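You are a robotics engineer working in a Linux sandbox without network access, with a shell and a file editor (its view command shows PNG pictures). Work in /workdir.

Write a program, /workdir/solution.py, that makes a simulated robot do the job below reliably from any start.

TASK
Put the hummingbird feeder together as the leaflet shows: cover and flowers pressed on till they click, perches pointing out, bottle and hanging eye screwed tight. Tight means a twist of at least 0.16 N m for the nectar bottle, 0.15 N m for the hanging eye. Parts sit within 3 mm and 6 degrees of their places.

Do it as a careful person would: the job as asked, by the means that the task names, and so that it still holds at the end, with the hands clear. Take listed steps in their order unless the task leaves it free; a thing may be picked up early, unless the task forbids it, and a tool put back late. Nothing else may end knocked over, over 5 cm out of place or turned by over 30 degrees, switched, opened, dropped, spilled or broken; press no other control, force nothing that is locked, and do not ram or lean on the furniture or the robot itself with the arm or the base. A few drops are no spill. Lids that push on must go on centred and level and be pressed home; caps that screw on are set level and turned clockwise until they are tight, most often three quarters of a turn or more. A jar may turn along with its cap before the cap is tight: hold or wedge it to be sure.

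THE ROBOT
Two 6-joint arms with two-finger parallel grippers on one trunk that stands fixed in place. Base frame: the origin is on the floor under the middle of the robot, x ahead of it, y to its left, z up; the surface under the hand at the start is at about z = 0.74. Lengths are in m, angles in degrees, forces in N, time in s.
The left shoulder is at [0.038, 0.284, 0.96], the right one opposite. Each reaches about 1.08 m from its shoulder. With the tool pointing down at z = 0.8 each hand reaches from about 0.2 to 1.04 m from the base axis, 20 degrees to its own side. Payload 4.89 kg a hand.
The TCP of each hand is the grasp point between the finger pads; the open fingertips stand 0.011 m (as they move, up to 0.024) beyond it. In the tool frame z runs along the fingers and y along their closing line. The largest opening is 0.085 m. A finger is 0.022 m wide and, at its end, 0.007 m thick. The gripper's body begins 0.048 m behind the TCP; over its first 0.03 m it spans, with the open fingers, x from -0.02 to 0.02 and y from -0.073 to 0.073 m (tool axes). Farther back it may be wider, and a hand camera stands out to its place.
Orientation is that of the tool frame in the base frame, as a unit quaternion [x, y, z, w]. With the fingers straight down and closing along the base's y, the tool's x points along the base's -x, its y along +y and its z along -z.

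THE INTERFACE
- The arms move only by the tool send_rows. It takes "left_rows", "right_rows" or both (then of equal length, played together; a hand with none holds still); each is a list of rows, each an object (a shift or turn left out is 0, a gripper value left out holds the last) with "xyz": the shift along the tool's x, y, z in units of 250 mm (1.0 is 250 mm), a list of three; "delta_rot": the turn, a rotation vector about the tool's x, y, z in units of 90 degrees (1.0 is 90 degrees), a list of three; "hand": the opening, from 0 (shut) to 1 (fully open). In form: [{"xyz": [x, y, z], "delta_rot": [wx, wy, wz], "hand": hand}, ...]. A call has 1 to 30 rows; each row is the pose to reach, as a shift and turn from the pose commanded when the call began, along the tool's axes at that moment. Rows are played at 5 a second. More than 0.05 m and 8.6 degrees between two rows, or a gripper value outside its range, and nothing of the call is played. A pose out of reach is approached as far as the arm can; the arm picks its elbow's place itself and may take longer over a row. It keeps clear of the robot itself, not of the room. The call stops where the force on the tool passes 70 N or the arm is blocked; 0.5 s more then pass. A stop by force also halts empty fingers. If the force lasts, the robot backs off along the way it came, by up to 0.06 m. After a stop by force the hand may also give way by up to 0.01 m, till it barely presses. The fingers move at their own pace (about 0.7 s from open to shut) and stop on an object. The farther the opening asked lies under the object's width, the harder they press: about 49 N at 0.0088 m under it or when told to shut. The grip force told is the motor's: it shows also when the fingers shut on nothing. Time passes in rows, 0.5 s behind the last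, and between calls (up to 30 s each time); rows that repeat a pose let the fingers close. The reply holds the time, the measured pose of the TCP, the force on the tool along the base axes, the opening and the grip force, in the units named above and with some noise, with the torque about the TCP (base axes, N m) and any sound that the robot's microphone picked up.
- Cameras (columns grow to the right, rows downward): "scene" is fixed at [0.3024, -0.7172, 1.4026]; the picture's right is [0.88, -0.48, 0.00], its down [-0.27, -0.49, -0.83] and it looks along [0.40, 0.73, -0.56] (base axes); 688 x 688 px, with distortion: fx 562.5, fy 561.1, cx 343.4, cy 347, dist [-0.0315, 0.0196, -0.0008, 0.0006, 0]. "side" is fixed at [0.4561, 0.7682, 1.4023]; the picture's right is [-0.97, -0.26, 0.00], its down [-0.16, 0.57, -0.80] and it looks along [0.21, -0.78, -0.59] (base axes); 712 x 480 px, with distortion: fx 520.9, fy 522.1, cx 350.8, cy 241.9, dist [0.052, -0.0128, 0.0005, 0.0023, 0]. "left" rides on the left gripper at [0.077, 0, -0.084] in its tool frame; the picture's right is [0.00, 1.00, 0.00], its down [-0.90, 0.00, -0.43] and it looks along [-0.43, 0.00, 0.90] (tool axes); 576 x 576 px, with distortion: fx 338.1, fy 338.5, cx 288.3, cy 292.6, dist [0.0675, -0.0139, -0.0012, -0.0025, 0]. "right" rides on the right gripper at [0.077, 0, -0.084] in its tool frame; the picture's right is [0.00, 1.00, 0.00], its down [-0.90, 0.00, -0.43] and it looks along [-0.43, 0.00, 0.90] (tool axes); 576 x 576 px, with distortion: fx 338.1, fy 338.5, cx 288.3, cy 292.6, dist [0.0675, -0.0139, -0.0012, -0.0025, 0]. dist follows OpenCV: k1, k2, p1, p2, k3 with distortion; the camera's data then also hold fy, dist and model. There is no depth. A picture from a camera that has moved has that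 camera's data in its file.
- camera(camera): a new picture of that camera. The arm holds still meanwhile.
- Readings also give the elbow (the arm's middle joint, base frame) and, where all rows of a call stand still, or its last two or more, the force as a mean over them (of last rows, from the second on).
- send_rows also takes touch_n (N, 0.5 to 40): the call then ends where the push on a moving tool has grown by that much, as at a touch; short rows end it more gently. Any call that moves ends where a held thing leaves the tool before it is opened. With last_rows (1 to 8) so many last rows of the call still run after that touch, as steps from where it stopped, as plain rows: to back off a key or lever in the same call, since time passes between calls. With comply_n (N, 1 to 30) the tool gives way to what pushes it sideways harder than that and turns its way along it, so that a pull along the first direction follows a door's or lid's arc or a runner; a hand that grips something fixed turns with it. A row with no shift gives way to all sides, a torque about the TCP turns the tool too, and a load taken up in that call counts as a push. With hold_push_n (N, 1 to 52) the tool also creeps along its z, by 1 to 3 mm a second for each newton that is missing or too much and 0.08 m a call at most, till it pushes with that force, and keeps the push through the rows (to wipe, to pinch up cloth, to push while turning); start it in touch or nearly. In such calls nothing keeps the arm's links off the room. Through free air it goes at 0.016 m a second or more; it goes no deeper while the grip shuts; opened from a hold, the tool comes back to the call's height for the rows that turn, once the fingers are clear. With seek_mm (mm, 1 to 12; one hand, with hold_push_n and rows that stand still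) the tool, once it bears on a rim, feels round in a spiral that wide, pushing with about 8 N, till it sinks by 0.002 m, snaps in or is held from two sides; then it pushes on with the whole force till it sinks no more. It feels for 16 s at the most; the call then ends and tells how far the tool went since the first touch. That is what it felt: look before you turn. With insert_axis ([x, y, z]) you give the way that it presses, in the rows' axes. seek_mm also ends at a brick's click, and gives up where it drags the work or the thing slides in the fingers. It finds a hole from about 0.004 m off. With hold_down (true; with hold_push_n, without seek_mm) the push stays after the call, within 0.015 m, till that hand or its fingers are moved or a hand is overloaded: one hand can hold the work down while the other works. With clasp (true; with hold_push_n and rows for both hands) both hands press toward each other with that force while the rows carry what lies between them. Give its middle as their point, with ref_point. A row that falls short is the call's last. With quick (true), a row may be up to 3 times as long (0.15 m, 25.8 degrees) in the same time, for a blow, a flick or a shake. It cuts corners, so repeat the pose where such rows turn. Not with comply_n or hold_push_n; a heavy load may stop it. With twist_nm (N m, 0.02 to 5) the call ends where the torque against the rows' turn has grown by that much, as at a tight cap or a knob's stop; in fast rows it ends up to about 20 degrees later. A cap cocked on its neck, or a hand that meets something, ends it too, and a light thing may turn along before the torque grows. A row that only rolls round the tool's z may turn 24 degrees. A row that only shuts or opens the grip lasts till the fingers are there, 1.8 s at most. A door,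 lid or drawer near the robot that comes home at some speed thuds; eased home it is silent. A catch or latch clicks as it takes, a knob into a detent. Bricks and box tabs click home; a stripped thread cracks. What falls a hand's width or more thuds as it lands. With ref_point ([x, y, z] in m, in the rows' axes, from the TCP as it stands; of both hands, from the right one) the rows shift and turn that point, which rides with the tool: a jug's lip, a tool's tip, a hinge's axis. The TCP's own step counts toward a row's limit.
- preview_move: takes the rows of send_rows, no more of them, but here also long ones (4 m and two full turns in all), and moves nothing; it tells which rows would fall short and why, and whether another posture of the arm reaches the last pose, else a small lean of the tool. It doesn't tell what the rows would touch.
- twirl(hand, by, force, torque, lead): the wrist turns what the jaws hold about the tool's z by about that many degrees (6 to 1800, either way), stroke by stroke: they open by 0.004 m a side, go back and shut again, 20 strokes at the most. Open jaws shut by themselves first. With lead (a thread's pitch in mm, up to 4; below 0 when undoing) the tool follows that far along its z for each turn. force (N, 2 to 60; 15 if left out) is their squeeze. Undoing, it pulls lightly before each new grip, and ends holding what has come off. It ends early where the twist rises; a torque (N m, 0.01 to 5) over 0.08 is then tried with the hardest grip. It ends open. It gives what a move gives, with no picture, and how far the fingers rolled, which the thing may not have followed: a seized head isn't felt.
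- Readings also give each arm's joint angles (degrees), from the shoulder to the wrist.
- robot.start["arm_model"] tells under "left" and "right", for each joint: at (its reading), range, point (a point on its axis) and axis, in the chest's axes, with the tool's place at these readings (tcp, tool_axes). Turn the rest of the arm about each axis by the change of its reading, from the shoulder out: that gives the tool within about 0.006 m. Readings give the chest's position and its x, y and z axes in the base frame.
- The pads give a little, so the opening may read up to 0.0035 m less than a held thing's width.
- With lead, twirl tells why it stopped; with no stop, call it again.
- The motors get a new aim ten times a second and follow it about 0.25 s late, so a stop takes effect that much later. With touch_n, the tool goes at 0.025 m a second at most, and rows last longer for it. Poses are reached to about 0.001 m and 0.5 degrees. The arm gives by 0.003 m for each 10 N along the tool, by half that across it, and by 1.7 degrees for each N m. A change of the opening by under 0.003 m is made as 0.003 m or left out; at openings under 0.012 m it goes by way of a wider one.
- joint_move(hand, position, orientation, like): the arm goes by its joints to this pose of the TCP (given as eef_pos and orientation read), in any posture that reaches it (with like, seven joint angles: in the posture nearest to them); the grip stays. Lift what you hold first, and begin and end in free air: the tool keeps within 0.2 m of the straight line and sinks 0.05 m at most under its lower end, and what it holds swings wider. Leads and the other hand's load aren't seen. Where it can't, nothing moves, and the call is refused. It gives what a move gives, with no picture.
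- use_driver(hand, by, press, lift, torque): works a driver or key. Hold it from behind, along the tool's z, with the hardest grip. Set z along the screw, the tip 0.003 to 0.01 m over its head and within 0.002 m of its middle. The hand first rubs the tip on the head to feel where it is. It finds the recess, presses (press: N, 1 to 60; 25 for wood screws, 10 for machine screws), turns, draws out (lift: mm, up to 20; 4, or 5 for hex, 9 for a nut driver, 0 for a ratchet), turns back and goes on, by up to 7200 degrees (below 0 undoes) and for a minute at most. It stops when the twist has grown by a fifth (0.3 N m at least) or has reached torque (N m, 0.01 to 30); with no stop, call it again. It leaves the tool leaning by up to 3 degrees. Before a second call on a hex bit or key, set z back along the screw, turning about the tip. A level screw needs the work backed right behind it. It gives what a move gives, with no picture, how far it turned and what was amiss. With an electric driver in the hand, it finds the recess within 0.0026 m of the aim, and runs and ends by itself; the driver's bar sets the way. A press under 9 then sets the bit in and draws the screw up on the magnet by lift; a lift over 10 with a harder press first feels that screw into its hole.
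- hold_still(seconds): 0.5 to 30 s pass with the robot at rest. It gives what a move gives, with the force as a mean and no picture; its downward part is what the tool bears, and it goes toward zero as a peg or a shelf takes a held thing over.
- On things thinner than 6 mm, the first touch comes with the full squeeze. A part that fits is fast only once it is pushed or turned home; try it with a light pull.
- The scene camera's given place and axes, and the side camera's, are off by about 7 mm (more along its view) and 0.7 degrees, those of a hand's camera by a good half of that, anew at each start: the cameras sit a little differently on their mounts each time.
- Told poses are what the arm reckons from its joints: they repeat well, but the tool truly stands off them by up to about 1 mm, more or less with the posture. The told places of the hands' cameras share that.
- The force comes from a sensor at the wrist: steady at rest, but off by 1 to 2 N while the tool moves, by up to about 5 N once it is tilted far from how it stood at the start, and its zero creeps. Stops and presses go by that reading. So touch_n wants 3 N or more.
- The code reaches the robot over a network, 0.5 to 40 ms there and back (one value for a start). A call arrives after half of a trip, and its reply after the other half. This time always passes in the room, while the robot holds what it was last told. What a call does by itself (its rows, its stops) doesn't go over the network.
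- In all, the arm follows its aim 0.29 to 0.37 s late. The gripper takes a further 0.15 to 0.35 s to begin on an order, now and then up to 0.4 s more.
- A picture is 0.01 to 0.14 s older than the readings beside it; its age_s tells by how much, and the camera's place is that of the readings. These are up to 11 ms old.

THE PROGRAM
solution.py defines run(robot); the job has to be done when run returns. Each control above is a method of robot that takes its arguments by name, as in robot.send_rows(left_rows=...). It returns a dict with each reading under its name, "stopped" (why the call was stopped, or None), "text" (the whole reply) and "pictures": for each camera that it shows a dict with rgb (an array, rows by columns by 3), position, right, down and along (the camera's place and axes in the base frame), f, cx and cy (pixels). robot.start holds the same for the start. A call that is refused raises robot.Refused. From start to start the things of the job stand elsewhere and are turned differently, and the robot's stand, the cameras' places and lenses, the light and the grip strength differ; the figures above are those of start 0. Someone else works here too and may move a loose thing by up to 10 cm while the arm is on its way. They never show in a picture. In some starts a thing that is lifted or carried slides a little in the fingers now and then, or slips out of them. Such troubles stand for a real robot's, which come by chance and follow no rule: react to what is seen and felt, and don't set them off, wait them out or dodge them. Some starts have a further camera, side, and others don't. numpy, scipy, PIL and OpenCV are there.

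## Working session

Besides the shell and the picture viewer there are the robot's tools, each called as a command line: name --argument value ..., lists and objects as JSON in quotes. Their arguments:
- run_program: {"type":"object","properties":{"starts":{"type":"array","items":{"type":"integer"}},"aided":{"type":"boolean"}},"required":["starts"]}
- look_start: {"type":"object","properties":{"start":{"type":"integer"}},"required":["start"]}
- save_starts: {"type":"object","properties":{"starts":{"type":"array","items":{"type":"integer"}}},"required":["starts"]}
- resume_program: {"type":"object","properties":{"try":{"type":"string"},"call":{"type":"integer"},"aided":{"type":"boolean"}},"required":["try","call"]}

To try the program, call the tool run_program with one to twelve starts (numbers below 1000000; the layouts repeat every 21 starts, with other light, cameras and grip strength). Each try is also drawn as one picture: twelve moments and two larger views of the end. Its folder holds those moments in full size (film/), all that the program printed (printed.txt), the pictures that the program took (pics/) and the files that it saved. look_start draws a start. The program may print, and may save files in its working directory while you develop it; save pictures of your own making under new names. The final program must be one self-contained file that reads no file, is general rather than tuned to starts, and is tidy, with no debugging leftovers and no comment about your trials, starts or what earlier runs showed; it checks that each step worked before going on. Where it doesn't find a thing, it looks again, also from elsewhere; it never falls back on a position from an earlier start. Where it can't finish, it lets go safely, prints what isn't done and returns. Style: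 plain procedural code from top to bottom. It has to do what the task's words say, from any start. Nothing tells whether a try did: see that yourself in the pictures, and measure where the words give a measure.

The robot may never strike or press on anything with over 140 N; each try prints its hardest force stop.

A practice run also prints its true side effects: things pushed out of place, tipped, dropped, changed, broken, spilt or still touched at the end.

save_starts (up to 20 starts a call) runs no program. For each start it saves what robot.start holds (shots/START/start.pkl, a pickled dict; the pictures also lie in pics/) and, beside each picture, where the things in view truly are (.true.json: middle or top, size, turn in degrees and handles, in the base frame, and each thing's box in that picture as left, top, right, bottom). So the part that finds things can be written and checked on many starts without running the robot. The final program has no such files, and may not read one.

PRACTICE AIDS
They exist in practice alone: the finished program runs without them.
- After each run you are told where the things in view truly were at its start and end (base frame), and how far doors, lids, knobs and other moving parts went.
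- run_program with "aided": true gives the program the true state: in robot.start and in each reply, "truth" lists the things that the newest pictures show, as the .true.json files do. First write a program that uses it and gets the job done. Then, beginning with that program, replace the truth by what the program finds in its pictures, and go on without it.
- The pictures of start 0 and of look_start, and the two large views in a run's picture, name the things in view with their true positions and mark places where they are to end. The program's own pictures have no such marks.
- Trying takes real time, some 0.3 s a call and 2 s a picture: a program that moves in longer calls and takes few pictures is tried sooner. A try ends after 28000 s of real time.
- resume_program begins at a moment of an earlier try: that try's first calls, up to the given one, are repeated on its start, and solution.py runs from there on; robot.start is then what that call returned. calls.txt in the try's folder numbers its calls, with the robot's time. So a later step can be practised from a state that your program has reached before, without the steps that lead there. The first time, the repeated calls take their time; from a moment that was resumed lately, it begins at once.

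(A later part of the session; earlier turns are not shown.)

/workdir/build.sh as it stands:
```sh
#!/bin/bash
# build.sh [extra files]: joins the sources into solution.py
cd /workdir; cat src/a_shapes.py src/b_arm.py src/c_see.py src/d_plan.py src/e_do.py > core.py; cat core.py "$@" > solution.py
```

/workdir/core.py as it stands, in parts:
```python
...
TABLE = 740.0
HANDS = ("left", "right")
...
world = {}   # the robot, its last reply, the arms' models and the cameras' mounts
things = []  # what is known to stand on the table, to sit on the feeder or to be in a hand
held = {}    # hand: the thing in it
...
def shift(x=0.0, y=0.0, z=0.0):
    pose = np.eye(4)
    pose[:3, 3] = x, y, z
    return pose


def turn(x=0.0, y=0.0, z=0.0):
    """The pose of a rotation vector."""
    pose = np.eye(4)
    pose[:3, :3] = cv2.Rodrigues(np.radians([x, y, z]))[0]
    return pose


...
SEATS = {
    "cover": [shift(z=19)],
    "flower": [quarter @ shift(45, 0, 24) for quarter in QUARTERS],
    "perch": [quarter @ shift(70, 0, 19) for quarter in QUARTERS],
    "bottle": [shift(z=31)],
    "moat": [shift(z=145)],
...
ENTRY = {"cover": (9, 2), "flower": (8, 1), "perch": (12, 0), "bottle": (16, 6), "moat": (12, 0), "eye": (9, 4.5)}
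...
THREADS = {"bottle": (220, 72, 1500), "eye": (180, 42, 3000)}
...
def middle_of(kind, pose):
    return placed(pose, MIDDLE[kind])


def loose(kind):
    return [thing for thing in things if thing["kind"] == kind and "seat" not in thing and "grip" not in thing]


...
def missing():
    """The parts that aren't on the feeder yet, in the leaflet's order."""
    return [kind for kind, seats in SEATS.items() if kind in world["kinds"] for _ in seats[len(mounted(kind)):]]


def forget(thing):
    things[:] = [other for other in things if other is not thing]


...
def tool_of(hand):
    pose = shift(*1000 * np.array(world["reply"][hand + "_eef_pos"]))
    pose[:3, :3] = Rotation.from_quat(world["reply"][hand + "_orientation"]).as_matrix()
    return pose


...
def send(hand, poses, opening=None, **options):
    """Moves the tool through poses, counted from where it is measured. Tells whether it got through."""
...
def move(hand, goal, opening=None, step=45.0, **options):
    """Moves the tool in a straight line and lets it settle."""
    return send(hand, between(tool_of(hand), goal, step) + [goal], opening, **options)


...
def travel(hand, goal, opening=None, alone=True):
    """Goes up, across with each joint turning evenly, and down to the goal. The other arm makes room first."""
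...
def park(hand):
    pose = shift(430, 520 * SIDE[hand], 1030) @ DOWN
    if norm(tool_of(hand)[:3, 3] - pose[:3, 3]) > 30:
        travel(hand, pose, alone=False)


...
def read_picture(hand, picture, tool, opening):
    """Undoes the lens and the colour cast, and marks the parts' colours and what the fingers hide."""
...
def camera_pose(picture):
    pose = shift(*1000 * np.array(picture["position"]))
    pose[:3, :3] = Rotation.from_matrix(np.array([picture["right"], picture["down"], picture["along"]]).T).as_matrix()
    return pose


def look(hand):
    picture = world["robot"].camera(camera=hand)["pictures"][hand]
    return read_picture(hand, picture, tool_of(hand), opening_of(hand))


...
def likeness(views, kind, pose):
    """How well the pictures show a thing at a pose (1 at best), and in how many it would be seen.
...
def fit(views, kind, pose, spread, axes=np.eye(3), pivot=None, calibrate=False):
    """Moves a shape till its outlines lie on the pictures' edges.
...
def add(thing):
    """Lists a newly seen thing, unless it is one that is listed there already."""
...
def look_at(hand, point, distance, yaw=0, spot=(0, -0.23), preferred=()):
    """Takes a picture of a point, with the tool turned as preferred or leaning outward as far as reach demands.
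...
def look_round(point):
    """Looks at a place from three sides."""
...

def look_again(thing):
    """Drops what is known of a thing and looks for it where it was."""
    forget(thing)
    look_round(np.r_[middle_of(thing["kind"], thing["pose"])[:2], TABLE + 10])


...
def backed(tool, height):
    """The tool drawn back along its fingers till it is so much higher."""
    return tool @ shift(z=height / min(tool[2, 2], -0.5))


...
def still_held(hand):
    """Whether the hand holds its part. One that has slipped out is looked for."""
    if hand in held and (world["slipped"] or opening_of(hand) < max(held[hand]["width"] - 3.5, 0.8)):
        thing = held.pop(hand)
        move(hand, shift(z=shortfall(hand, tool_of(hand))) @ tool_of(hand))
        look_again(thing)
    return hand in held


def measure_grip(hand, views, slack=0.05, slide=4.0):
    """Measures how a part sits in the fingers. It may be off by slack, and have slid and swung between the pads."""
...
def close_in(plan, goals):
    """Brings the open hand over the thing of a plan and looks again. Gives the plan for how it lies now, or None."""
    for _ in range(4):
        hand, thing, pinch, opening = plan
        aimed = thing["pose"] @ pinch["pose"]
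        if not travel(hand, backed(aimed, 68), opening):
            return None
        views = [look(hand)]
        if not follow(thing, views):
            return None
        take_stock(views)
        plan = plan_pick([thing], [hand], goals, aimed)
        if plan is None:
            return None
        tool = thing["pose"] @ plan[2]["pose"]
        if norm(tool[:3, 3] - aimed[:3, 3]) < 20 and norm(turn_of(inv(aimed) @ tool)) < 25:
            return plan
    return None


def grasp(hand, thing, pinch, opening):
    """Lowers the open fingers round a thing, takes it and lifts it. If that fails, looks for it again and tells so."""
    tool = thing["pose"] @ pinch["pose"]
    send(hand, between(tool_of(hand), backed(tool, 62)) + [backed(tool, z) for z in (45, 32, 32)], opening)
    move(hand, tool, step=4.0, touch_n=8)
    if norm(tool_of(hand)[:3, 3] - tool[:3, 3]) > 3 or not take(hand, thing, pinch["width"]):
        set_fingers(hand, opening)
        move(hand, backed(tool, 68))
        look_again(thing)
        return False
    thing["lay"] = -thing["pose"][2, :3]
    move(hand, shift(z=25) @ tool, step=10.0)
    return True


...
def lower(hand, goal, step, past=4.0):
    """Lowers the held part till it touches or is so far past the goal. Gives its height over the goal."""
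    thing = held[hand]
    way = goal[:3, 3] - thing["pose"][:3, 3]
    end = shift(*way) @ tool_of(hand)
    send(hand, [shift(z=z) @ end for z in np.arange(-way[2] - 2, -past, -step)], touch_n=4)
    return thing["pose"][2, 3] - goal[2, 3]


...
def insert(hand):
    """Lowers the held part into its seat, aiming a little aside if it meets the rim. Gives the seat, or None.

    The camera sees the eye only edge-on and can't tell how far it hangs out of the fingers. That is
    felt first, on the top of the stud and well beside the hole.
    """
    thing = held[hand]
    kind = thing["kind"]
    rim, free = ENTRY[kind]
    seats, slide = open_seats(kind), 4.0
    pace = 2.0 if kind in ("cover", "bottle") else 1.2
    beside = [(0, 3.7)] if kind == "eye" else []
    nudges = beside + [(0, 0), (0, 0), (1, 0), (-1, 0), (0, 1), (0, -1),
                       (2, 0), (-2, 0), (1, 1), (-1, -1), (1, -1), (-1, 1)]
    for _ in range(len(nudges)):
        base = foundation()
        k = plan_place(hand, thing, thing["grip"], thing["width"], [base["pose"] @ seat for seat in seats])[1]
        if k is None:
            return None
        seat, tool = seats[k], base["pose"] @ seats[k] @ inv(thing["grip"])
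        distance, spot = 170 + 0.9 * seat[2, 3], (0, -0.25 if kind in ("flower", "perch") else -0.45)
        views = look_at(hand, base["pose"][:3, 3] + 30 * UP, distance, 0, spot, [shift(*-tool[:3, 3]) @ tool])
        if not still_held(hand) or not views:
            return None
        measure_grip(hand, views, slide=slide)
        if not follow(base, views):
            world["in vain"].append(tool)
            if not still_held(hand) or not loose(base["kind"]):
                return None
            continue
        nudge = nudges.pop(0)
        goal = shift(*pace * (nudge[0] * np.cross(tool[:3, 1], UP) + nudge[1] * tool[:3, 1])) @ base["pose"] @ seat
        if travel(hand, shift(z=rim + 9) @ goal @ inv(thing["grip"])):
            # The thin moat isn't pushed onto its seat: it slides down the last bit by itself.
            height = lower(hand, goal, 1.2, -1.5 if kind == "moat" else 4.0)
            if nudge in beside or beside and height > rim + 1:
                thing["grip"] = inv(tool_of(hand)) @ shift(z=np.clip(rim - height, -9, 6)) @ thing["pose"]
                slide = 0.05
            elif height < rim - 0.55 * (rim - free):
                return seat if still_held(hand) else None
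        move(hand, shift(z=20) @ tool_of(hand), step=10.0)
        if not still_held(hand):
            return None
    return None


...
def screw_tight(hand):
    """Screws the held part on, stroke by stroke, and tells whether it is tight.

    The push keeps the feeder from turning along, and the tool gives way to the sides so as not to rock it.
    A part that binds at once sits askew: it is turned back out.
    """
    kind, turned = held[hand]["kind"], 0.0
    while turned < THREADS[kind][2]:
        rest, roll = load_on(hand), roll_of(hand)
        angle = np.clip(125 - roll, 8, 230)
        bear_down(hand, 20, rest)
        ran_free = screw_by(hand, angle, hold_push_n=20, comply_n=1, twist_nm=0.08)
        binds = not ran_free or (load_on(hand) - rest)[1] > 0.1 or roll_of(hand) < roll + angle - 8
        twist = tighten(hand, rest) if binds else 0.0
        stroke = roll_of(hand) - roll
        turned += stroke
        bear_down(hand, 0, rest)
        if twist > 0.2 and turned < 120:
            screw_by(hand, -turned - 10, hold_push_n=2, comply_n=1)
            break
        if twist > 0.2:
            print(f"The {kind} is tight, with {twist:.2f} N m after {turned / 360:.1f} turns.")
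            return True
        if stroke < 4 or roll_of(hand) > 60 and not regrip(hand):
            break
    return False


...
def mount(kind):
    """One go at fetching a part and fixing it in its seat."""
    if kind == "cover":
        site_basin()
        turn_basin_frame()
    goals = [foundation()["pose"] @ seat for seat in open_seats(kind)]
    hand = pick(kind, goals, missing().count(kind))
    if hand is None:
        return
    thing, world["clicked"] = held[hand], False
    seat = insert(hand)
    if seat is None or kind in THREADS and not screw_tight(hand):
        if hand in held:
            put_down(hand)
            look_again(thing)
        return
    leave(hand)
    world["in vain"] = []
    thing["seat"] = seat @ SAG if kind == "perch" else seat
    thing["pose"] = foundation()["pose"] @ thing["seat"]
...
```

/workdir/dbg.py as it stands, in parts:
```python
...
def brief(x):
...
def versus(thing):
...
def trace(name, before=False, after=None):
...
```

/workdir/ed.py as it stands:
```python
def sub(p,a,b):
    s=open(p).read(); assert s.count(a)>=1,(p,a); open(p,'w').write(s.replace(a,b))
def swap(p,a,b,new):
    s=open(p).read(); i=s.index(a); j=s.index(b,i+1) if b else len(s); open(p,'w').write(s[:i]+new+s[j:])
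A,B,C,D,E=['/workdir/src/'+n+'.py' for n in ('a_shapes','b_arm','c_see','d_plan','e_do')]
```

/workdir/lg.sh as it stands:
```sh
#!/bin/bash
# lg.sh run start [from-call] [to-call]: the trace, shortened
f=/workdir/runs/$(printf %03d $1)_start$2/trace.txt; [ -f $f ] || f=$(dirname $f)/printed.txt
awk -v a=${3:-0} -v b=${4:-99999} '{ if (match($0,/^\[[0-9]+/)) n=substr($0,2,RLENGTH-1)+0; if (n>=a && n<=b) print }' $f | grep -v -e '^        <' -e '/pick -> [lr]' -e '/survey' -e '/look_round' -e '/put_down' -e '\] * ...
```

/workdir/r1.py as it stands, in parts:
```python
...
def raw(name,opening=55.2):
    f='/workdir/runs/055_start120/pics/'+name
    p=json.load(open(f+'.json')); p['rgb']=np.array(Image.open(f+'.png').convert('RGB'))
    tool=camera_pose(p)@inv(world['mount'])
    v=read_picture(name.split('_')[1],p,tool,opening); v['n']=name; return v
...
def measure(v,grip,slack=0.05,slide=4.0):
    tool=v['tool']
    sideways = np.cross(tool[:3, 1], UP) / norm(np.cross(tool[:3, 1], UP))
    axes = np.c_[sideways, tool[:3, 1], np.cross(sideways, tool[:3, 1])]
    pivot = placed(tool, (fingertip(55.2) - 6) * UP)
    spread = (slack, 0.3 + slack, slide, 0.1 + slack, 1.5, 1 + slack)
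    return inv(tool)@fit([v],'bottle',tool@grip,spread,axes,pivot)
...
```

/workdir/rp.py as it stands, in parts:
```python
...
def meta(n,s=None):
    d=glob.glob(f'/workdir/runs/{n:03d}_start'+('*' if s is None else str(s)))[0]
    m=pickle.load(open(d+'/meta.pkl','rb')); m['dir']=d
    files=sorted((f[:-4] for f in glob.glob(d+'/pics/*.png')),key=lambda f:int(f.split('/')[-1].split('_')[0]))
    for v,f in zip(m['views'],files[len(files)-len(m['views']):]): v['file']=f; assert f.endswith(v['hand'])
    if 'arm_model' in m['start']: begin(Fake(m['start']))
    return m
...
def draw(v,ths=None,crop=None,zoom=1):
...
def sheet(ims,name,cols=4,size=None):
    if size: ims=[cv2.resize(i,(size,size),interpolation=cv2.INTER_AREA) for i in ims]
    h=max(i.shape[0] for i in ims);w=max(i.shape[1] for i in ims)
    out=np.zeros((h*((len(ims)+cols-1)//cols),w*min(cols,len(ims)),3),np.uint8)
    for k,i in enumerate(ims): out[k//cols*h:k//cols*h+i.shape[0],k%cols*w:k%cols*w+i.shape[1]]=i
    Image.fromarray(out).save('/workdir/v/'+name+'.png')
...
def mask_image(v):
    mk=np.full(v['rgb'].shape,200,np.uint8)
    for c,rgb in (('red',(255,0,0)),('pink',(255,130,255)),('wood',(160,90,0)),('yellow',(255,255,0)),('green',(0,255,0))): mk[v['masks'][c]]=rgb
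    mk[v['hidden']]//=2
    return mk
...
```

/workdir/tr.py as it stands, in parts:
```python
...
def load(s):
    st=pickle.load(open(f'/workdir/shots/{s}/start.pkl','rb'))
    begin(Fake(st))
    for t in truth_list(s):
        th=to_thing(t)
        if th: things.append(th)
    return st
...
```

```bash
cd /workdir && cat > r4.py <<'E'
from r1 import *
g=measure(raw('295_left'),nominal,1); print(g[:3,3],g[:3,2]*100)
for name in ('298_left','304_left','309_left','325_left'):
    v=raw(name); g=measure(v,g,1); print(name,g[:3,3],g[:3,2]*100)
E
python r4.py
```

```text
[ 0.2 -2.2 92.5] [  0.5   4.3 -99.9]
298_left [-1.1 -0.2 95. ] [   0.9    1.1 -100. ]
304_left [-1.5  0.  95.3] [   0.9    0.9 -100. ]
309_left [-1.6  0.  95.4] [   0.9    0.9 -100. ]
325_left [-1.7 -0.  95.4] [   1.     0.9 -100. ]
```

```bash
cd /workdir && cp -r src src_bak6 && cat > x10.py <<'E'


def state(tag):
    r = world["robot"].camera(camera="scene")
    print(tag, tool_of("left")[:3, 3].round(1), np.round(world["reply"]["left_contact_force"], 1), [(t["name"][-6:], t["centre"], t["tilt"]) for t in r["truth"] if t["name"] in ("nectar basin", "nectar bottle")], flush=True)
def run(robot):
    world.update(robot=robot, reply=robot.start, clicked=False, unlatched=False, slipped=False, kinds=set())
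    state("start")
    send("left", [tool_of("left")] * 5, hold_push_n=8, comply_n=1)
    state("pushed")
    send("left", [tool_of("left")] * 5, hold_push_n=8, seek_mm=5)
    print([l for l in world["reply"]["text"].splitlines() if not l.startswith(("left_", "right_", "chest"))])
    state("sought")
E
./build.sh x10.py
```

```text
(no output)
```

resume_program --try "055_start120" --call 261 --aided true

```text
start 120: the program ran to its end; ended at 499 s after 5 calls; force stops 0; side effects: hf bottle is still touched; picture: runs/057_start120/film.png
truly, at the start (base frame, m): nectar basin middle [0.909, 0.002, 0.754], turned 178.0 degrees; perch middle [0.777, -0.086, 0.754], turned 103.0 degrees; perch middle [0.776, 0.401, 0.754], turned 67.0 degrees; perch middle [0.602, 0.19, 0.754], turned -113.0 degrees; perch middle [0.632, 0.103, 0.754], turned -6.0 degrees; ant moat middle [0.975, -0.375, 0.748], turned 99.0 degrees; feeder cover middle [0.889, 0.261, 0.754], turned -104.0 degrees; feeding flower middle [0.784, -0.006, 0.751], turned -15.0 degrees; feeding flower middle [0.776, 0.056, 0.751], turned -12.0 degrees; feeding flower middle [0.683, -0.038, 0.751], turned 175.0 degrees; feeding flower middle [0.728, -0.009, 0.751], turned -8.0 degrees; nectar bottle middle [0.897, -0.219, 0.772], turned 113.0 degrees; hanging eye middle [0.83, -0.21, 0.747], turned -75.0 degrees; flower holder middle [0.755, -0.265, 0.747], turned -90.0 degrees
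truly, at the end (base frame, m): nectar basin middle [0.566, -0.151, 0.754], turned -136.0 degrees; perch middle [0.583, -0.063, 0.772], turned 79.0 degrees; perch middle [0.479, -0.134, 0.772], turned 169.0 degrees; perch middle [0.55, -0.238, 0.772], turned -101.0 degrees; perch middle [0.654, -0.168, 0.771], turned -11.0 degrees; ant moat middle [0.975, -0.375, 0.748], turned 99.0 degrees; feeder cover middle [0.566, -0.151, 0.773], turned -101.0 degrees; feeding flower middle [0.522, -0.142, 0.775], turned -13.0 degrees; feeding flower middle [0.61, -0.159, 0.775], turned -39.0 degrees; feeding flower middle [0.575, -0.107, 0.775], turned 178.0 degrees; feeding flower middle [0.558, -0.195, 0.775], turned -27.0 degrees; nectar bottle middle [0.566, -0.151, 0.84], turned -111.0 degrees; hanging eye middle [0.83, -0.21, 0.747], turned -75.0 degrees; flower holder middle [0.755, -0.265, 0.747], turned -90.0 degrees; bottle holder middle [0.969, -0.238, 0.753], turned -90.0 degrees
start [ 564.9 -150.5  882.4] [ 1.3 -0.1  0.7] [(' basin', [0.565, -0.15, 0.754], 0), ('bottle', [0.568, -0.15, 0.85], 2)]
pushed [ 565.6 -150.7  882.5] [0.2 0.4 6. ] [(' basin', [0.566, -0.15, 0.754], 0), ('bottle', [0.568, -0.151, 0.85], 2)]
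['clock: 499.1', "left joints allow a turn about the tool's z of: [160.0, -190.0]", 'the left tool went since the first touch: [-0.0011, 0.0004, -0.0096]', 'stopped in row 5 (left hand): it sank and bears again, or is held from two sides; the commanded pose is now the measured one']
sought [ 564.5 -150.3  872.7] [-0.1  0.3  1.1] [(' basin', [0.566, -0.151, 0.754], 0), ('bottle', [0.566, -0.151, 0.84], 0)]
```

```bash
cd /workdir && cat > q3.py <<'EOF'
from ed import *
sub(D, '''def look_again(thing):
    """Drops what is known of a thing and looks for it where it was."""
    forget(thing)
    look_round(np.r_[middle_of(thing["kind"], thing["pose"])[:2], TABLE + 10])
''', '''def left_on_thread(thing):
    """Whether a part that screws on, lost over the feeder, is seen standing on its thread. It is listed there."""
    kind, bases = thing["kind"], loose("base")
    if kind not in THREADS or not bases or norm((bases[0]["pose"] - thing["pose"])[:2, 3]) > 60:
        return False
    seat = thing["pose"] = bases[0]["pose"] @ SEATS[kind][0] @ shift(z=ENTRY[kind][1])
    thing.pop("grip", None)
    thing.setdefault("turned", 0.0)
    things.append(thing)
    views = [view for yaw in (-45, 45) for view in look_at("left", middle_of(kind, seat), 250, yaw, (0, 0))]
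    pose = max((seat @ turn(z=yaw) for yaw in range(0, 180, 15)), key=lambda pose: likeness(views, kind, pose)[0])
    thing["pose"] = fit(views, kind, pose, (10, 10, 3, 0.001, 0.001, 30))
    return likeness(views, kind, thing["pose"])[0] > 0.55


def look_again(thing):
    """Drops what is known of a thing and looks for it where it was."""
    point = np.r_[middle_of(thing["kind"], thing["pose"])[:2], TABLE + 10]
    forget(thing)
    if not left_on_thread(thing):
        forget(thing)
        look_round(point)
''')
sub(E, '''    """Lowers the open fingers round a thing, takes it and lifts it. If that fails, looks for it again and tells so."""
''', '''    """Lowers the open fingers round a thing, takes it and lifts it, unless it stands on its thread.

    If that fails, looks for it again and tells so.
    """
''')
sub(E, '''    move(hand, shift(z=25) @ tool, step=10.0)
    return True
''', '''    if "turned" not in thing:
        move(hand, shift(z=25) @ tool, step=10.0)
    return True
''')
sub(E, '''    seat = insert(hand)
''', '''    seat = SEATS[kind][0] if "turned" in thing else insert(hand)
''')
sub(E, '''    kind, turned = held[hand]["kind"], 0.0
''', '''    thing = held[hand]
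    kind, turned = thing["kind"], thing.get("turned", 0.0)
''')
sub(E, '''        turned += stroke
''', '''        turned = thing["turned"] = turned + stroke
''')
sub(E, '''    The camera sees the eye only edge-on and can't tell how far it hangs out of the fingers. That is
    felt first, on the top of the stud and well beside the hole.
    """
    thing = held[hand]
    kind = thing["kind"]
    rim, free = ENTRY[kind]
''', '''    The camera sees the eye only edge-on and can't tell how far it hangs out of the fingers. That is
    felt first, on the top of the stud and well beside the hole. The bottle can rock between the pads
    and would wedge in the neck's mouth: on the rim, it feels round for the way in.
    """
    thing = held[hand]
    kind = thing["kind"]
    rim, free = ENTRY[kind]
    entered = rim - 0.55 * (rim - free)
''')
sub(E, '''        measure_grip(hand, views, slide=slide)
''', '''        measure_grip(hand, views, 1 if kind == "bottle" else 0.05, slide)
''')
sub(E, '''            if nudge in beside or beside and height > rim + 1:
''', '''            if kind == "bottle" and abs(height - rim) <= rim - entered:
                send(hand, [tool_of(hand)] * 5, hold_push_n=8, seek_mm=5)
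                height = thing["pose"][2, 3] - goal[2, 3]
            if nudge in beside or beside and height > rim + 1:
''')
sub(E, '''            elif height < rim - 0.55 * (rim - free):
''', '''            elif height < entered:
''')
EOF
python q3.py && python - <<'E'
import pickle
m=pickle.load(open('/workdir/runs/056_start120/meta.pkl','rb'))
print([(k,[t['kind'] for t in s[1] if 'seat' in t].__len__()) for k,s in m['states'].items()])
E
cat > x11.py <<'E'


plain_take, failed_once = take, set()
def take(hand, thing, width):
    if traceback.extract_stack()[-2].name == "regrip" and thing["kind"] not in failed_once:
        failed_once.add(thing["kind"])
        return False
    return plain_take(hand, thing, width)
plain_lower = lower
def lower(hand, goal, step, past=4.0):
    if held[hand]["kind"] == "bottle" and traceback.extract_stack()[-2].name == "insert":
        move(hand, shift(*ASIDE) @ tool_of(hand)); goal = shift(*ASIDE) @ goal
    return plain_lower(hand, goal, step, past)
ASIDE = (2.5, -2.5, 0)
trace("left_on_thread", True, lambda t: brief(t) + versus(t))
def run(robot):
    robot = Spy(robot)
    w, th, hl = pickle.load(open("/workdir/runs/056_start120/meta.pkl", "rb"))["states"][CALL]
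    world.update(w); things[:] = th; world["robot"] = robot; world["reply"] = robot.hold_still(seconds=0.5)
    for _ in range(8):
        if missing():
            mount(missing()[0])
    print(missing(), world["unlatched"])
    for hand in HANDS:
        park(hand)
E
```

```text
[(79, 0), (101, 0), (120, 1), (140, 2), (158, 3), (175, 4), (189, 5), (204, 6), (218, 7), (233, 8), (297, 9), (314, 10)]
```

```bash
cd /workdir && echo "CALL = 233" >> x11.py && ./build.sh dbg.py x11.py && python -c "import ast;ast.parse(open('solution.py').read())"
```

```text
(no output)
```

resume_program --try "056_start120" --call 233 --aided true

```text
start 120: the program crashed; ended at 606 s after 99 calls; force stops 0; side effects: none; picture: runs/058_start120/film.png
truly, at the start (base frame, m): nectar basin middle [0.909, 0.002, 0.754], turned 178.0 degrees; perch middle [0.777, -0.086, 0.754], turned 103.0 degrees; perch middle [0.776, 0.401, 0.754], turned 67.0 degrees; perch middle [0.602, 0.19, 0.754], turned -113.0 degrees; perch middle [0.632, 0.103, 0.754], turned -6.0 degrees; ant moat middle [0.975, -0.375, 0.748], turned 99.0 degrees; feeder cover middle [0.889, 0.261, 0.754], turned -104.0 degrees; feeding flower middle [0.784, -0.006, 0.751], turned -15.0 degrees; feeding flower middle [0.776, 0.056, 0.751], turned -12.0 degrees; feeding flower middle [0.683, -0.038, 0.751], turned 175.0 degrees; feeding flower middle [0.728, -0.009, 0.751], turned -8.0 degrees; nectar bottle middle [0.897, -0.219, 0.772], turned 113.0 degrees; hanging eye middle [0.83, -0.21, 0.747], turned -75.0 degrees; flower holder middle [0.755, -0.265, 0.747], turned -90.0 degrees
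truly, at the end (base frame, m): nectar basin middle [0.569, -0.152, 0.754], turned 86.0 degrees; perch middle [0.584, -0.064, 0.772], turned 80.0 degrees; perch middle [0.554, -0.24, 0.772], turned -100.0 degrees; perch middle [0.481, -0.136, 0.772], turned 170.0 degrees; perch middle [0.657, -0.167, 0.772], turned -10.0 degrees; ant moat middle [0.975, -0.375, 0.748], turned 99.0 degrees; feeder cover middle [0.569, -0.152, 0.773], turned -100.0 degrees; feeding flower middle [0.577, -0.108, 0.775], turned -13.0 degrees; feeding flower middle [0.561, -0.196, 0.775], turned -41.0 degrees; feeding flower middle [0.613, -0.16, 0.775], turned 165.0 degrees; feeding flower middle [0.525, -0.144, 0.775], turned -11.0 degrees; nectar bottle middle [0.569, -0.152, 0.839], turned 137.0 degrees; hanging eye middle [0.83, -0.21, 0.747], turned -75.0 degrees; flower holder middle [0.755, -0.265, 0.747], turned -90.0 degrees
Traceback (most recent call last):
  File "solution.py", line 1737, in run
    mount(missing()[0])
    ~~~~~^^^^^^^^^^^^^^
  File "solution.py", line 1697, in mount
    plain_mount(kind)
    ~~~~~~~~~~~^^^^^^
  File "solution.py", line 1496, in mount
    hand = pick(kind, goals, missing().count(kind))
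  File "solution.py", line 1644, in inner
    out = plain(*a, **k)
  File "solution.py", line 1145, in pick
    for thing in find(kind, count):
                 ~~~~^^^^^^^^^^^^^
  File "solution.py", line 836, in find
    raise RuntimeError(f"no {kind} is to be seen")
RuntimeError: no bottle is to be seen
```

```bash
cd /workdir && ./lg.sh 58 120 | head -70; ls runs/058_start120/pics | head -30
```

```text
[1|437s] === MOUNT bottle cpu 0 
[1|437s] plan_pick 1 24 (right <bottle [895.9 -220.4 768.] z[-0.99, -0.16, -0.0]> pinch(w56 low1 l90) 72) 0.4s
[3|440s] follow <bottle [896.7 -218.5 768.] z[-0.97, -0.23, -0.0]> -> True like[0.82, 0.96] err[-0.3 0.5 -4.] tilt96
[6|447s] take right <bottle [896.7 -218.5 768.] z[-0.97, -0.23, -0.0]> 56 -> True opening 54.8
[7|448s] hand_over right
[12|456s] measure_grip bottle moved [-1.2 0.4 -1.7] [2. -7.6 0.2] [0.77, 1.6] err[0.2 -0.5 -1.1] tilt53
[15|462s] take left <bottle [671.2 65.5 885.9] z[0.0, 0.8, 0.6]> 56 -> True opening 55.6
[18|466s] measure_grip bottle moved [1.4 0.6 -1.4] [-0.1 0.2 1.] [0.66, 0.7] err[-1.2 0.6 -0.9] tilt53
[18|466s] /hand_over -> left 
[21|473s] measure_grip bottle moved [0.5 -0.3 0.7] [0.2 -0.2 0.9] [0.64, 0.74] err[-0.7 0.3 -0.6]
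[21|473s] follow <base [567.2 -147.6 763.5]> -> True like[0.97, 0.75] err[0.2 0.4 0.]
[24|478s] lower left [569.7 -150.1 771.] 1.20 4.00 -> 16.03 load[1.0, 0.02]
[25|478s] !! stopped in row 5 (left hand): it sank and bears again, or is held from two sides; the commanded pose is now the measured one []
[25|484s] /insert -> [0. 0. 31.] 
[25|484s] screw_tight left
[28|492s] screw_by left 111.30 -> True load[17.9, 0.06] z867.6 roll125
[34|500s] forget <bottle [569.5 -152.2 840.]> -> None 
[34|500s] left_on_thread <bottle [569.5 -152.2 840.]>
[38|508s] /left_on_thread -> False <bottle [568.1 -151.6 839.]> err[-0.9 0.4 0.]
[38|508s] forget <bottle [568.1 -151.6 839.]> -> None 
[38|508s] look_round [569.5 -152.2 750.]
[45|525s] forget <base [567.2 -147.6 763.5]> -> None 
[45|525s] /screw_tight -> False 
[45|525s] === MOUNT bottle cpu 6 
[45|525s] survey 0
[63|553s] survey 50
[81|580s] survey -50
270_right.json
270_right.png
274_right.json
274_right.png
282_left.json
282_left.png
283_right.json
283_right.png
290_left.json
290_left.png
293_left.json
293_left.png
309_left.json
309_left.png
311_left.json
311_left.png
315_right.json
315_right.png
317_right.json
317_right.png
319_right.json
319_right.png
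322_left.json
322_left.png
324_left.json
324_left.png
326_left.json
326_left.png
328_left.json
328_left.png
```

```bash
cd /workdir && cat > r5.py <<'E'
from rp import *
np.set_printoptions(precision=1,suppress=True,linewidth=200)
m=meta(56,120)
ref=[v for v in m['views'] if v['n']>=253][0]
world['mount error']=copy.deepcopy(ref['error']); world['kinds']=set(ref['kinds']); things[:]=[t for t in copy.deepcopy(ref['things']) if t['kind']!='bottle']
def raw(name,opening=85):
    f='/workdir/runs/058_start120/pics/'+name
    p=json.load(open(f+'.json')); p['rgb']=np.array(Image.open(f+'.png').convert('RGB'))
    tool=camera_pose(p)@inv(world['mount'])
    v=read_picture(name.split('_')[1],p,tool,opening); v['n']=name; return v
pose=shift(568.1,-151.6,776)
ims=[]
for n in ('309_left','311_left'):
    v=raw(n); print(likeness([v],'bottle',pose)); ims+=[draw(v,[{'kind':'bottle','pose':pose}]),mask_image(v)]
sheet(ims,'a',4,440)
E
python r5.py
```

```text
(np.float64(0.46626658712201), np.float64(0.7756346034992925))
(np.float64(0.5036958072748879), np.float64(0.807232983702572))
```

View /workdir/v/a.png

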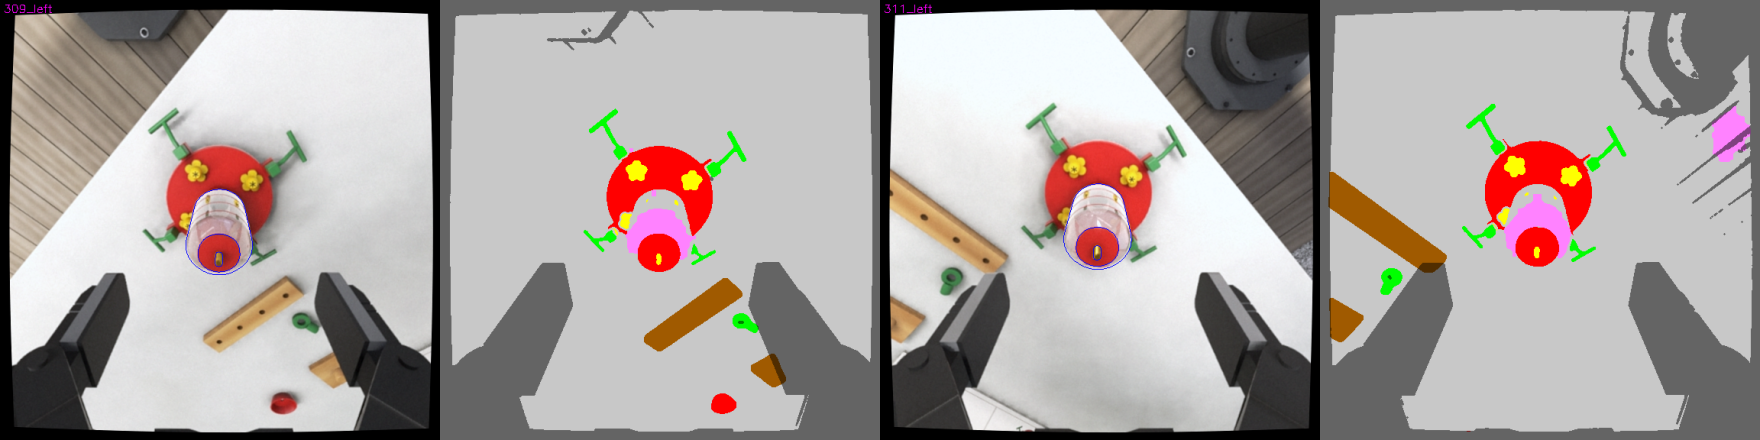

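```bash
cd /workdir && cat > q3.py <<'EOF'
from ed import *
sub(D, '''    return likeness(views, kind, thing["pose"])[0] > 0.55
''', '''    return likeness(views, kind, thing["pose"])[0] > (0.25 if kind == "bottle" else 0.55)
''')
sub(E, '''        if not travel(hand, backed(aimed, 68), opening):
            return None
        views = [look(hand)]
''', '''        if not travel(hand, backed(aimed, 68), opening):
            return None
        if "turned" in thing:
            return plan
        views = [look(hand)]
''')
EOF
python q3.py; ./build.sh dbg.py x11.py
```

```text
(no output)
```

resume_program --try "056_start120" --call 233 --aided true

```text
start 120: the program ran to its end; ended at 889 s after 240 calls; force stops 0; side effects: none; picture: runs/059_start120/film.png
truly, at the start (base frame, m): nectar basin middle [0.909, 0.002, 0.754], turned 178.0 degrees; perch middle [0.777, -0.086, 0.754], turned 103.0 degrees; perch middle [0.776, 0.401, 0.754], turned 67.0 degrees; perch middle [0.602, 0.19, 0.754], turned -113.0 degrees; perch middle [0.632, 0.103, 0.754], turned -6.0 degrees; ant moat middle [0.975, -0.375, 0.748], turned 99.0 degrees; feeder cover middle [0.889, 0.261, 0.754], turned -104.0 degrees; feeding flower middle [0.784, -0.006, 0.751], turned -15.0 degrees; feeding flower middle [0.776, 0.056, 0.751], turned -12.0 degrees; feeding flower middle [0.683, -0.038, 0.751], turned 175.0 degrees; feeding flower middle [0.728, -0.009, 0.751], turned -8.0 degrees; nectar bottle middle [0.897, -0.219, 0.772], turned 113.0 degrees; hanging eye middle [0.83, -0.21, 0.747], turned -75.0 degrees; flower holder middle [0.755, -0.265, 0.747], turned -90.0 degrees
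truly, at the end (base frame, m): nectar basin middle [0.567, -0.149, 0.754], turned 95.0 degrees; perch middle [0.569, -0.06, 0.772], turned 89.0 degrees; perch middle [0.565, -0.238, 0.772], turned -91.0 degrees; perch middle [0.478, -0.147, 0.772], turned 179.0 degrees; perch middle [0.656, -0.151, 0.772], turned -1.0 degrees; ant moat middle [0.567, -0.149, 0.892], turned 129.0 degrees; feeder cover middle [0.567, -0.149, 0.773], turned -91.0 degrees; feeding flower middle [0.568, -0.104, 0.775], turned -4.0 degrees; feeding flower middle [0.566, -0.194, 0.775], turned -32.0 degrees; feeding flower middle [0.612, -0.15, 0.775], turned 174.0 degrees; feeding flower middle [0.522, -0.148, 0.775], turned -2.0 degrees; nectar bottle middle [0.567, -0.149, 0.834], turned -102.0 degrees; hanging eye middle [0.567, -0.149, 0.91], turned 121.0 degrees
The bottle is tight, with 0.26 N m after 2.0 turns.
The eye is tight, with 0.26 N m after 4.0 turns.
[] False
```

```bash
cd /workdir && ./lg.sh 59 120 24 | grep -v screw_by | head -70
```

```text
[24|478s] lower left [569.4 -150.4 771.] 1.20 4.00 -> 16.07 load[0.6, 0.03]
[25|478s] !! stopped in row 5 (left hand): it sank and bears again, or is held from two sides; the commanded pose is now the measured one []
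[25|489s] /insert -> [0. 0. 31.] 
[25|489s] screw_tight left
[71|538s] forget <bottle [572.8 -145.2 840.]> -> None 
[71|538s] left_on_thread <bottle [572.8 -145.2 840.]>
[75|545s] /left_on_thread -> True <bottle [572.7 -147.5 838.7]> err[-0.3 0.5 -1.3]
[75|545s] /screw_tight -> False 
[75|545s] === MOUNT bottle cpu 2 
[75|545s] plan_pick 1 24 (right <bottle [572.7 -147.5 838.7]> pinch(w56 low0 l0) 72) 0.1s
[80|561s] take right <bottle [572.7 -147.5 838.7]> 56 -> True opening 56.0
[80|561s] screw_tight right
[86|575s] take right <bottle [572.8 -147.6 840.]> 56 -> True opening 56.0
[92|594s] take right <bottle [571.1 -147.6 840.]> 56 -> True opening 55.2
[98|612s] take right <bottle [570.8 -149.3 840.]> 56 -> True opening 55.2
[110|626s] /screw_tight -> True 
[114|631s] follow <base [570.8 -150.1 763.5]> -> True like[0.95, 0.47] err[0.8 -1.1 0.]
[116|636s] follow <base [570.4 -149.8 763.5]> #2 -> True like[0.96, 0.96] err[0.4 -0.8 0.]
[116|636s] === MOUNT moat cpu 3 
[116|636s] plan_pick 1 24 (right <moat [975.5 -376.6 748.2]> pinch(w54 low0 l15) 70) 0.6s
[118|643s] follow <moat [975.4 -375.9 748.2]> -> True like[0.97, 0.99] err[0.4 -0.9 0.2]
[121|648s] take right <moat [975.4 -375.9 748.2]> 54 -> True opening 53.2
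[124|654s] measure_grip moat moved [0.2 -0.5 1.1] [-0.3 -0.5 -0.4] [0.91, 1.0] err[0.7 -0.5 -0.9]
[124|654s] follow <base [570.3 -149.4 763.5]> -> True like[0.98, 0.47] err[0.3 -0.4 0.]
[126|659s] lower right [570.3 -149.4 885.] 1.20 -1.50 -> 1.69 load[0.6, 0.04]
[126|659s] /insert -> [0. 0. 145.] 
[130|664s] follow <base [570.8 -150.1 763.5]> -> True like[0.95, 0.47] err[0.8 -1.1 0.]
[132|669s] follow <base [570.4 -149.8 763.5]> #2 -> True like[0.96, 0.96] err[0.4 -0.8 0.]
[132|669s] === MOUNT eye cpu 5 
[132|669s] plan_pick 1 24 (right <eye [830.9 -211.4 747.2] z[-0.96, -0.26, -0.14]> pinch(w16 low1 l75) 32) 0.1s
[134|675s] follow <eye [830.3 -211. 747.2] z[-0.96, -0.25, -0.14]> -> True like[0.97, 1.0] err[0.3 -1. 0.2] tilt98
[137|681s] take right <eye [830.3 -211. 747.2] z[-0.96, -0.25, -0.14]> 16 -> True opening 16.0
[138|682s] hand_over right
[143|691s] measure_grip eye moved [0.1 0.3 0.5] [0. 0. 1.4] [0.91, 1.89] err[0.4 -0.2 -0.] tilt52
[146|696s] take left <eye [671.4 76.8 960.] z[0.02, 0.79, 0.61]> 8 -> True opening 7.2
[149|699s] measure_grip eye moved [-0.3 0.6 1.6] [-0.2 -0.4 0.1] [0.97, 0.69] err[0.7 -0.4 -1.5] tilt52
[149|699s] /hand_over -> left 
[152|706s] measure_grip eye moved [-0.1 -0.4 0.9] [0. -0.4 0.1] [0.95, 0.71] err[0.2 -1.3 -2.2]
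[152|706s] follow <base [569.4 -148.5 763.5]> -> True like[0.97, 0.32] err[-0.6 0.5 0.]
[154|711s] lower left [572.9 -145.8 888.] 1.20 4.00 -> 7.29 load[1.2, 0.02]
[157|714s] measure_grip eye moved [0.3 -0.1 0.] [0. 2.3 -0.] [0.93, 0.7] err[-0.1 -1.5 -0.4]
[157|714s] follow <base [569.3 -148.6 763.5]> -> True like[0.98, 0.32] err[-0.7 0.4 0.]
[159|719s] lower left [569.3 -148.6 888.] 1.20 4.00 -> 4.28 load[1.0, 0.03]
[159|719s] /insert -> [0. 0. 148.] 
[159|719s] screw_tight left
[170|735s] forget <eye [569.3 -151. 914.6]> -> None 
[170|735s] left_on_thread <eye [569.3 -151. 914.6]>
[174|741s] /left_on_thread -> True <eye [569.3 -149.6 914.6]> err[-0.7 -0.6 0.6]
[174|741s] /screw_tight -> False 
[174|741s] === MOUNT eye cpu 6 
[174|741s] plan_pick 1 24 (right <eye [569.3 -149.6 914.6]> pinch(w8 low0 l0) 24) 0.1s
[179|756s] take right <eye [569.3 -149.6 914.6]> 8 -> True opening 7.2
[179|756s] screw_tight right
[186|771s] take right <eye [570.1 -147.9 914.6]> 8 -> True opening 6.8
[192|788s] take right <eye [568.3 -150.9 914.6]> 8 -> True opening 6.8
[198|803s] take right <eye [568.1 -147.7 914.6]> 8 -> True opening 6.8
[204|817s] take right <eye [567. -150.5 914.6]> 8 -> True opening 6.8
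[210|831s] take right <eye [567. -147.8 914.6]> 8 -> True opening 7.2
[216|846s] take right <eye [566.2 -150.3 914.6]> 8 -> True opening 6.8
[223|861s] take right <eye [566.3 -148.2 914.6]> 8 -> True opening 7.2
[233|874s] /screw_tight -> True 
[237|879s] follow <base [568. -150.5 763.5]> -> True like[0.96, 0.46] err[1. -1.5 0.]
[239|884s] follow <base [567.8 -150.2 763.5]> #2 -> True like[0.96, 0.9] err[0.8 -1.2 0.]
```

```bash
cd /workdir && ./lg.sh 59 120 24 110 | grep screw_by | cut -c1-100
```

```text
[28|492s] screw_by left 111.00 -> False load[1.2, 0.0] z871.2 roll19
[33|497s] screw_by left 2.50 -> True load[30.4, 0.05] z869.3 roll22
[35|499s] screw_by left 2.50 -> True load[30.7, 0.03] z869.2 roll25
[36|500s] screw_by left 2.50 -> True load[30.8, 0.04] z869.2 roll27
[37|501s] screw_by left 2.50 -> True load[30.0, 0.03] z869.2 roll30
[38|502s] screw_by left 2.50 -> True load[30.2, 0.04] z869.2 roll32
[39|503s] screw_by left 2.50 -> True load[30.4, 0.06] z869.1 roll34
[40|504s] screw_by left 2.50 -> True load[30.4, 0.05] z869.1 roll37
[41|505s] screw_by left 2.50 -> True load[30.8, 0.05] z869.1 roll40
[42|506s] screw_by left 2.50 -> True load[30.3, 0.04] z869.1 roll42
[43|507s] screw_by left 2.50 -> True load[30.4, 0.04] z869.0 roll45
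[44|508s] screw_by left 2.50 -> True load[30.5, 0.05] z869.0 roll47
[45|509s] screw_by left 2.50 -> True load[30.6, 0.05] z869.0 roll50
[46|510s] screw_by left 2.50 -> True load[30.4, 0.05] z869.0 roll52
[47|511s] screw_by left 2.50 -> True load[30.4, 0.05] z869.0 roll55
[48|512s] screw_by left 2.50 -> True load[30.5, 0.05] z869.0 roll58
[49|513s] screw_by left 2.50 -> True load[30.1, 0.04] z869.0 roll60
[50|514s] screw_by left 2.50 -> True load[30.4, 0.04] z869.0 roll63
[51|515s] screw_by left 2.50 -> True load[30.8, 0.04] z868.9 roll65
[52|516s] screw_by left 2.50 -> True load[30.7, 0.03] z868.9 roll68
[53|517s] screw_by left 2.50 -> True load[30.6, 0.03] z868.9 roll70
[54|518s] screw_by left 2.50 -> True load[30.8, 0.03] z868.8 roll73
[55|519s] screw_by left 2.50 -> True load[31.0, 0.03] z868.8 roll75
[56|520s] screw_by left 2.50 -> True load[30.8, 0.04] z868.8 roll78
[57|521s] screw_by left 2.50 -> True load[30.7, 0.05] z868.7 roll80
[58|522s] screw_by left 2.50 -> True load[31.3, 0.04] z868.7 roll82
[59|523s] screw_by left 2.50 -> True load[30.3, 0.04] z868.7 roll85
[60|524s] screw_by left 2.50 -> True load[30.7, 0.04] z868.6 roll87
[61|525s] screw_by left 2.50 -> True load[31.1, 0.04] z868.6 roll90
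[62|526s] screw_by left 2.50 -> True load[31.3, 0.04] z868.6 roll92
[63|527s] screw_by left 2.50 -> True load[31.2, 0.05] z868.5 roll95
[64|528s] screw_by left 2.50 -> True load[30.8, 0.04] z868.5 roll97
[65|529s] screw_by left 2.50 -> True load[31.2, 0.03] z868.5 roll100
[82|567s] screw_by right 141.40 -> True load[20.3, 0.06] z866.4 roll125
[88|586s] screw_by right 219.90 -> True load[20.7, 0.05] z867.5 roll125
[94|605s] screw_by right 219.90 -> True load[18.9, 0.04] z867.6 roll125
[100|616s] screw_by right 220.10 -> False load[2.1, -0.01] z868.9 roll-61
[102|618s] screw_by right 2.50 -> True load[30.6, 0.17] z868.8 roll-58
[104|620s] screw_by right 2.50 -> True load[30.2, 0.18] z868.8 roll-56
[106|622s] screw_by right 2.50 -> True load[33.3, 0.21] z868.7 roll-54
[107|623s] screw_by right 2.50 -> True load[33.4, 0.23] z868.7 roll-51
[109|625s] screw_by right 2.50 -> True load[35.3, 0.26] z868.7 roll-49
```

```bash
cd /workdir && cat > q3.py <<'EOF'
from ed import *
sub(E, '''        thing = held.pop(hand)
        move(hand, shift(z=shortfall''', '''        thing = held.pop(hand)
        print(f"The {thing['kind']} has slipped out of the hand.")
        move(hand, shift(z=shortfall''')
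EOF
python q3.py; ./build.sh dbg.py; awk 'length>120' core.py
```

```text
(no output)
```

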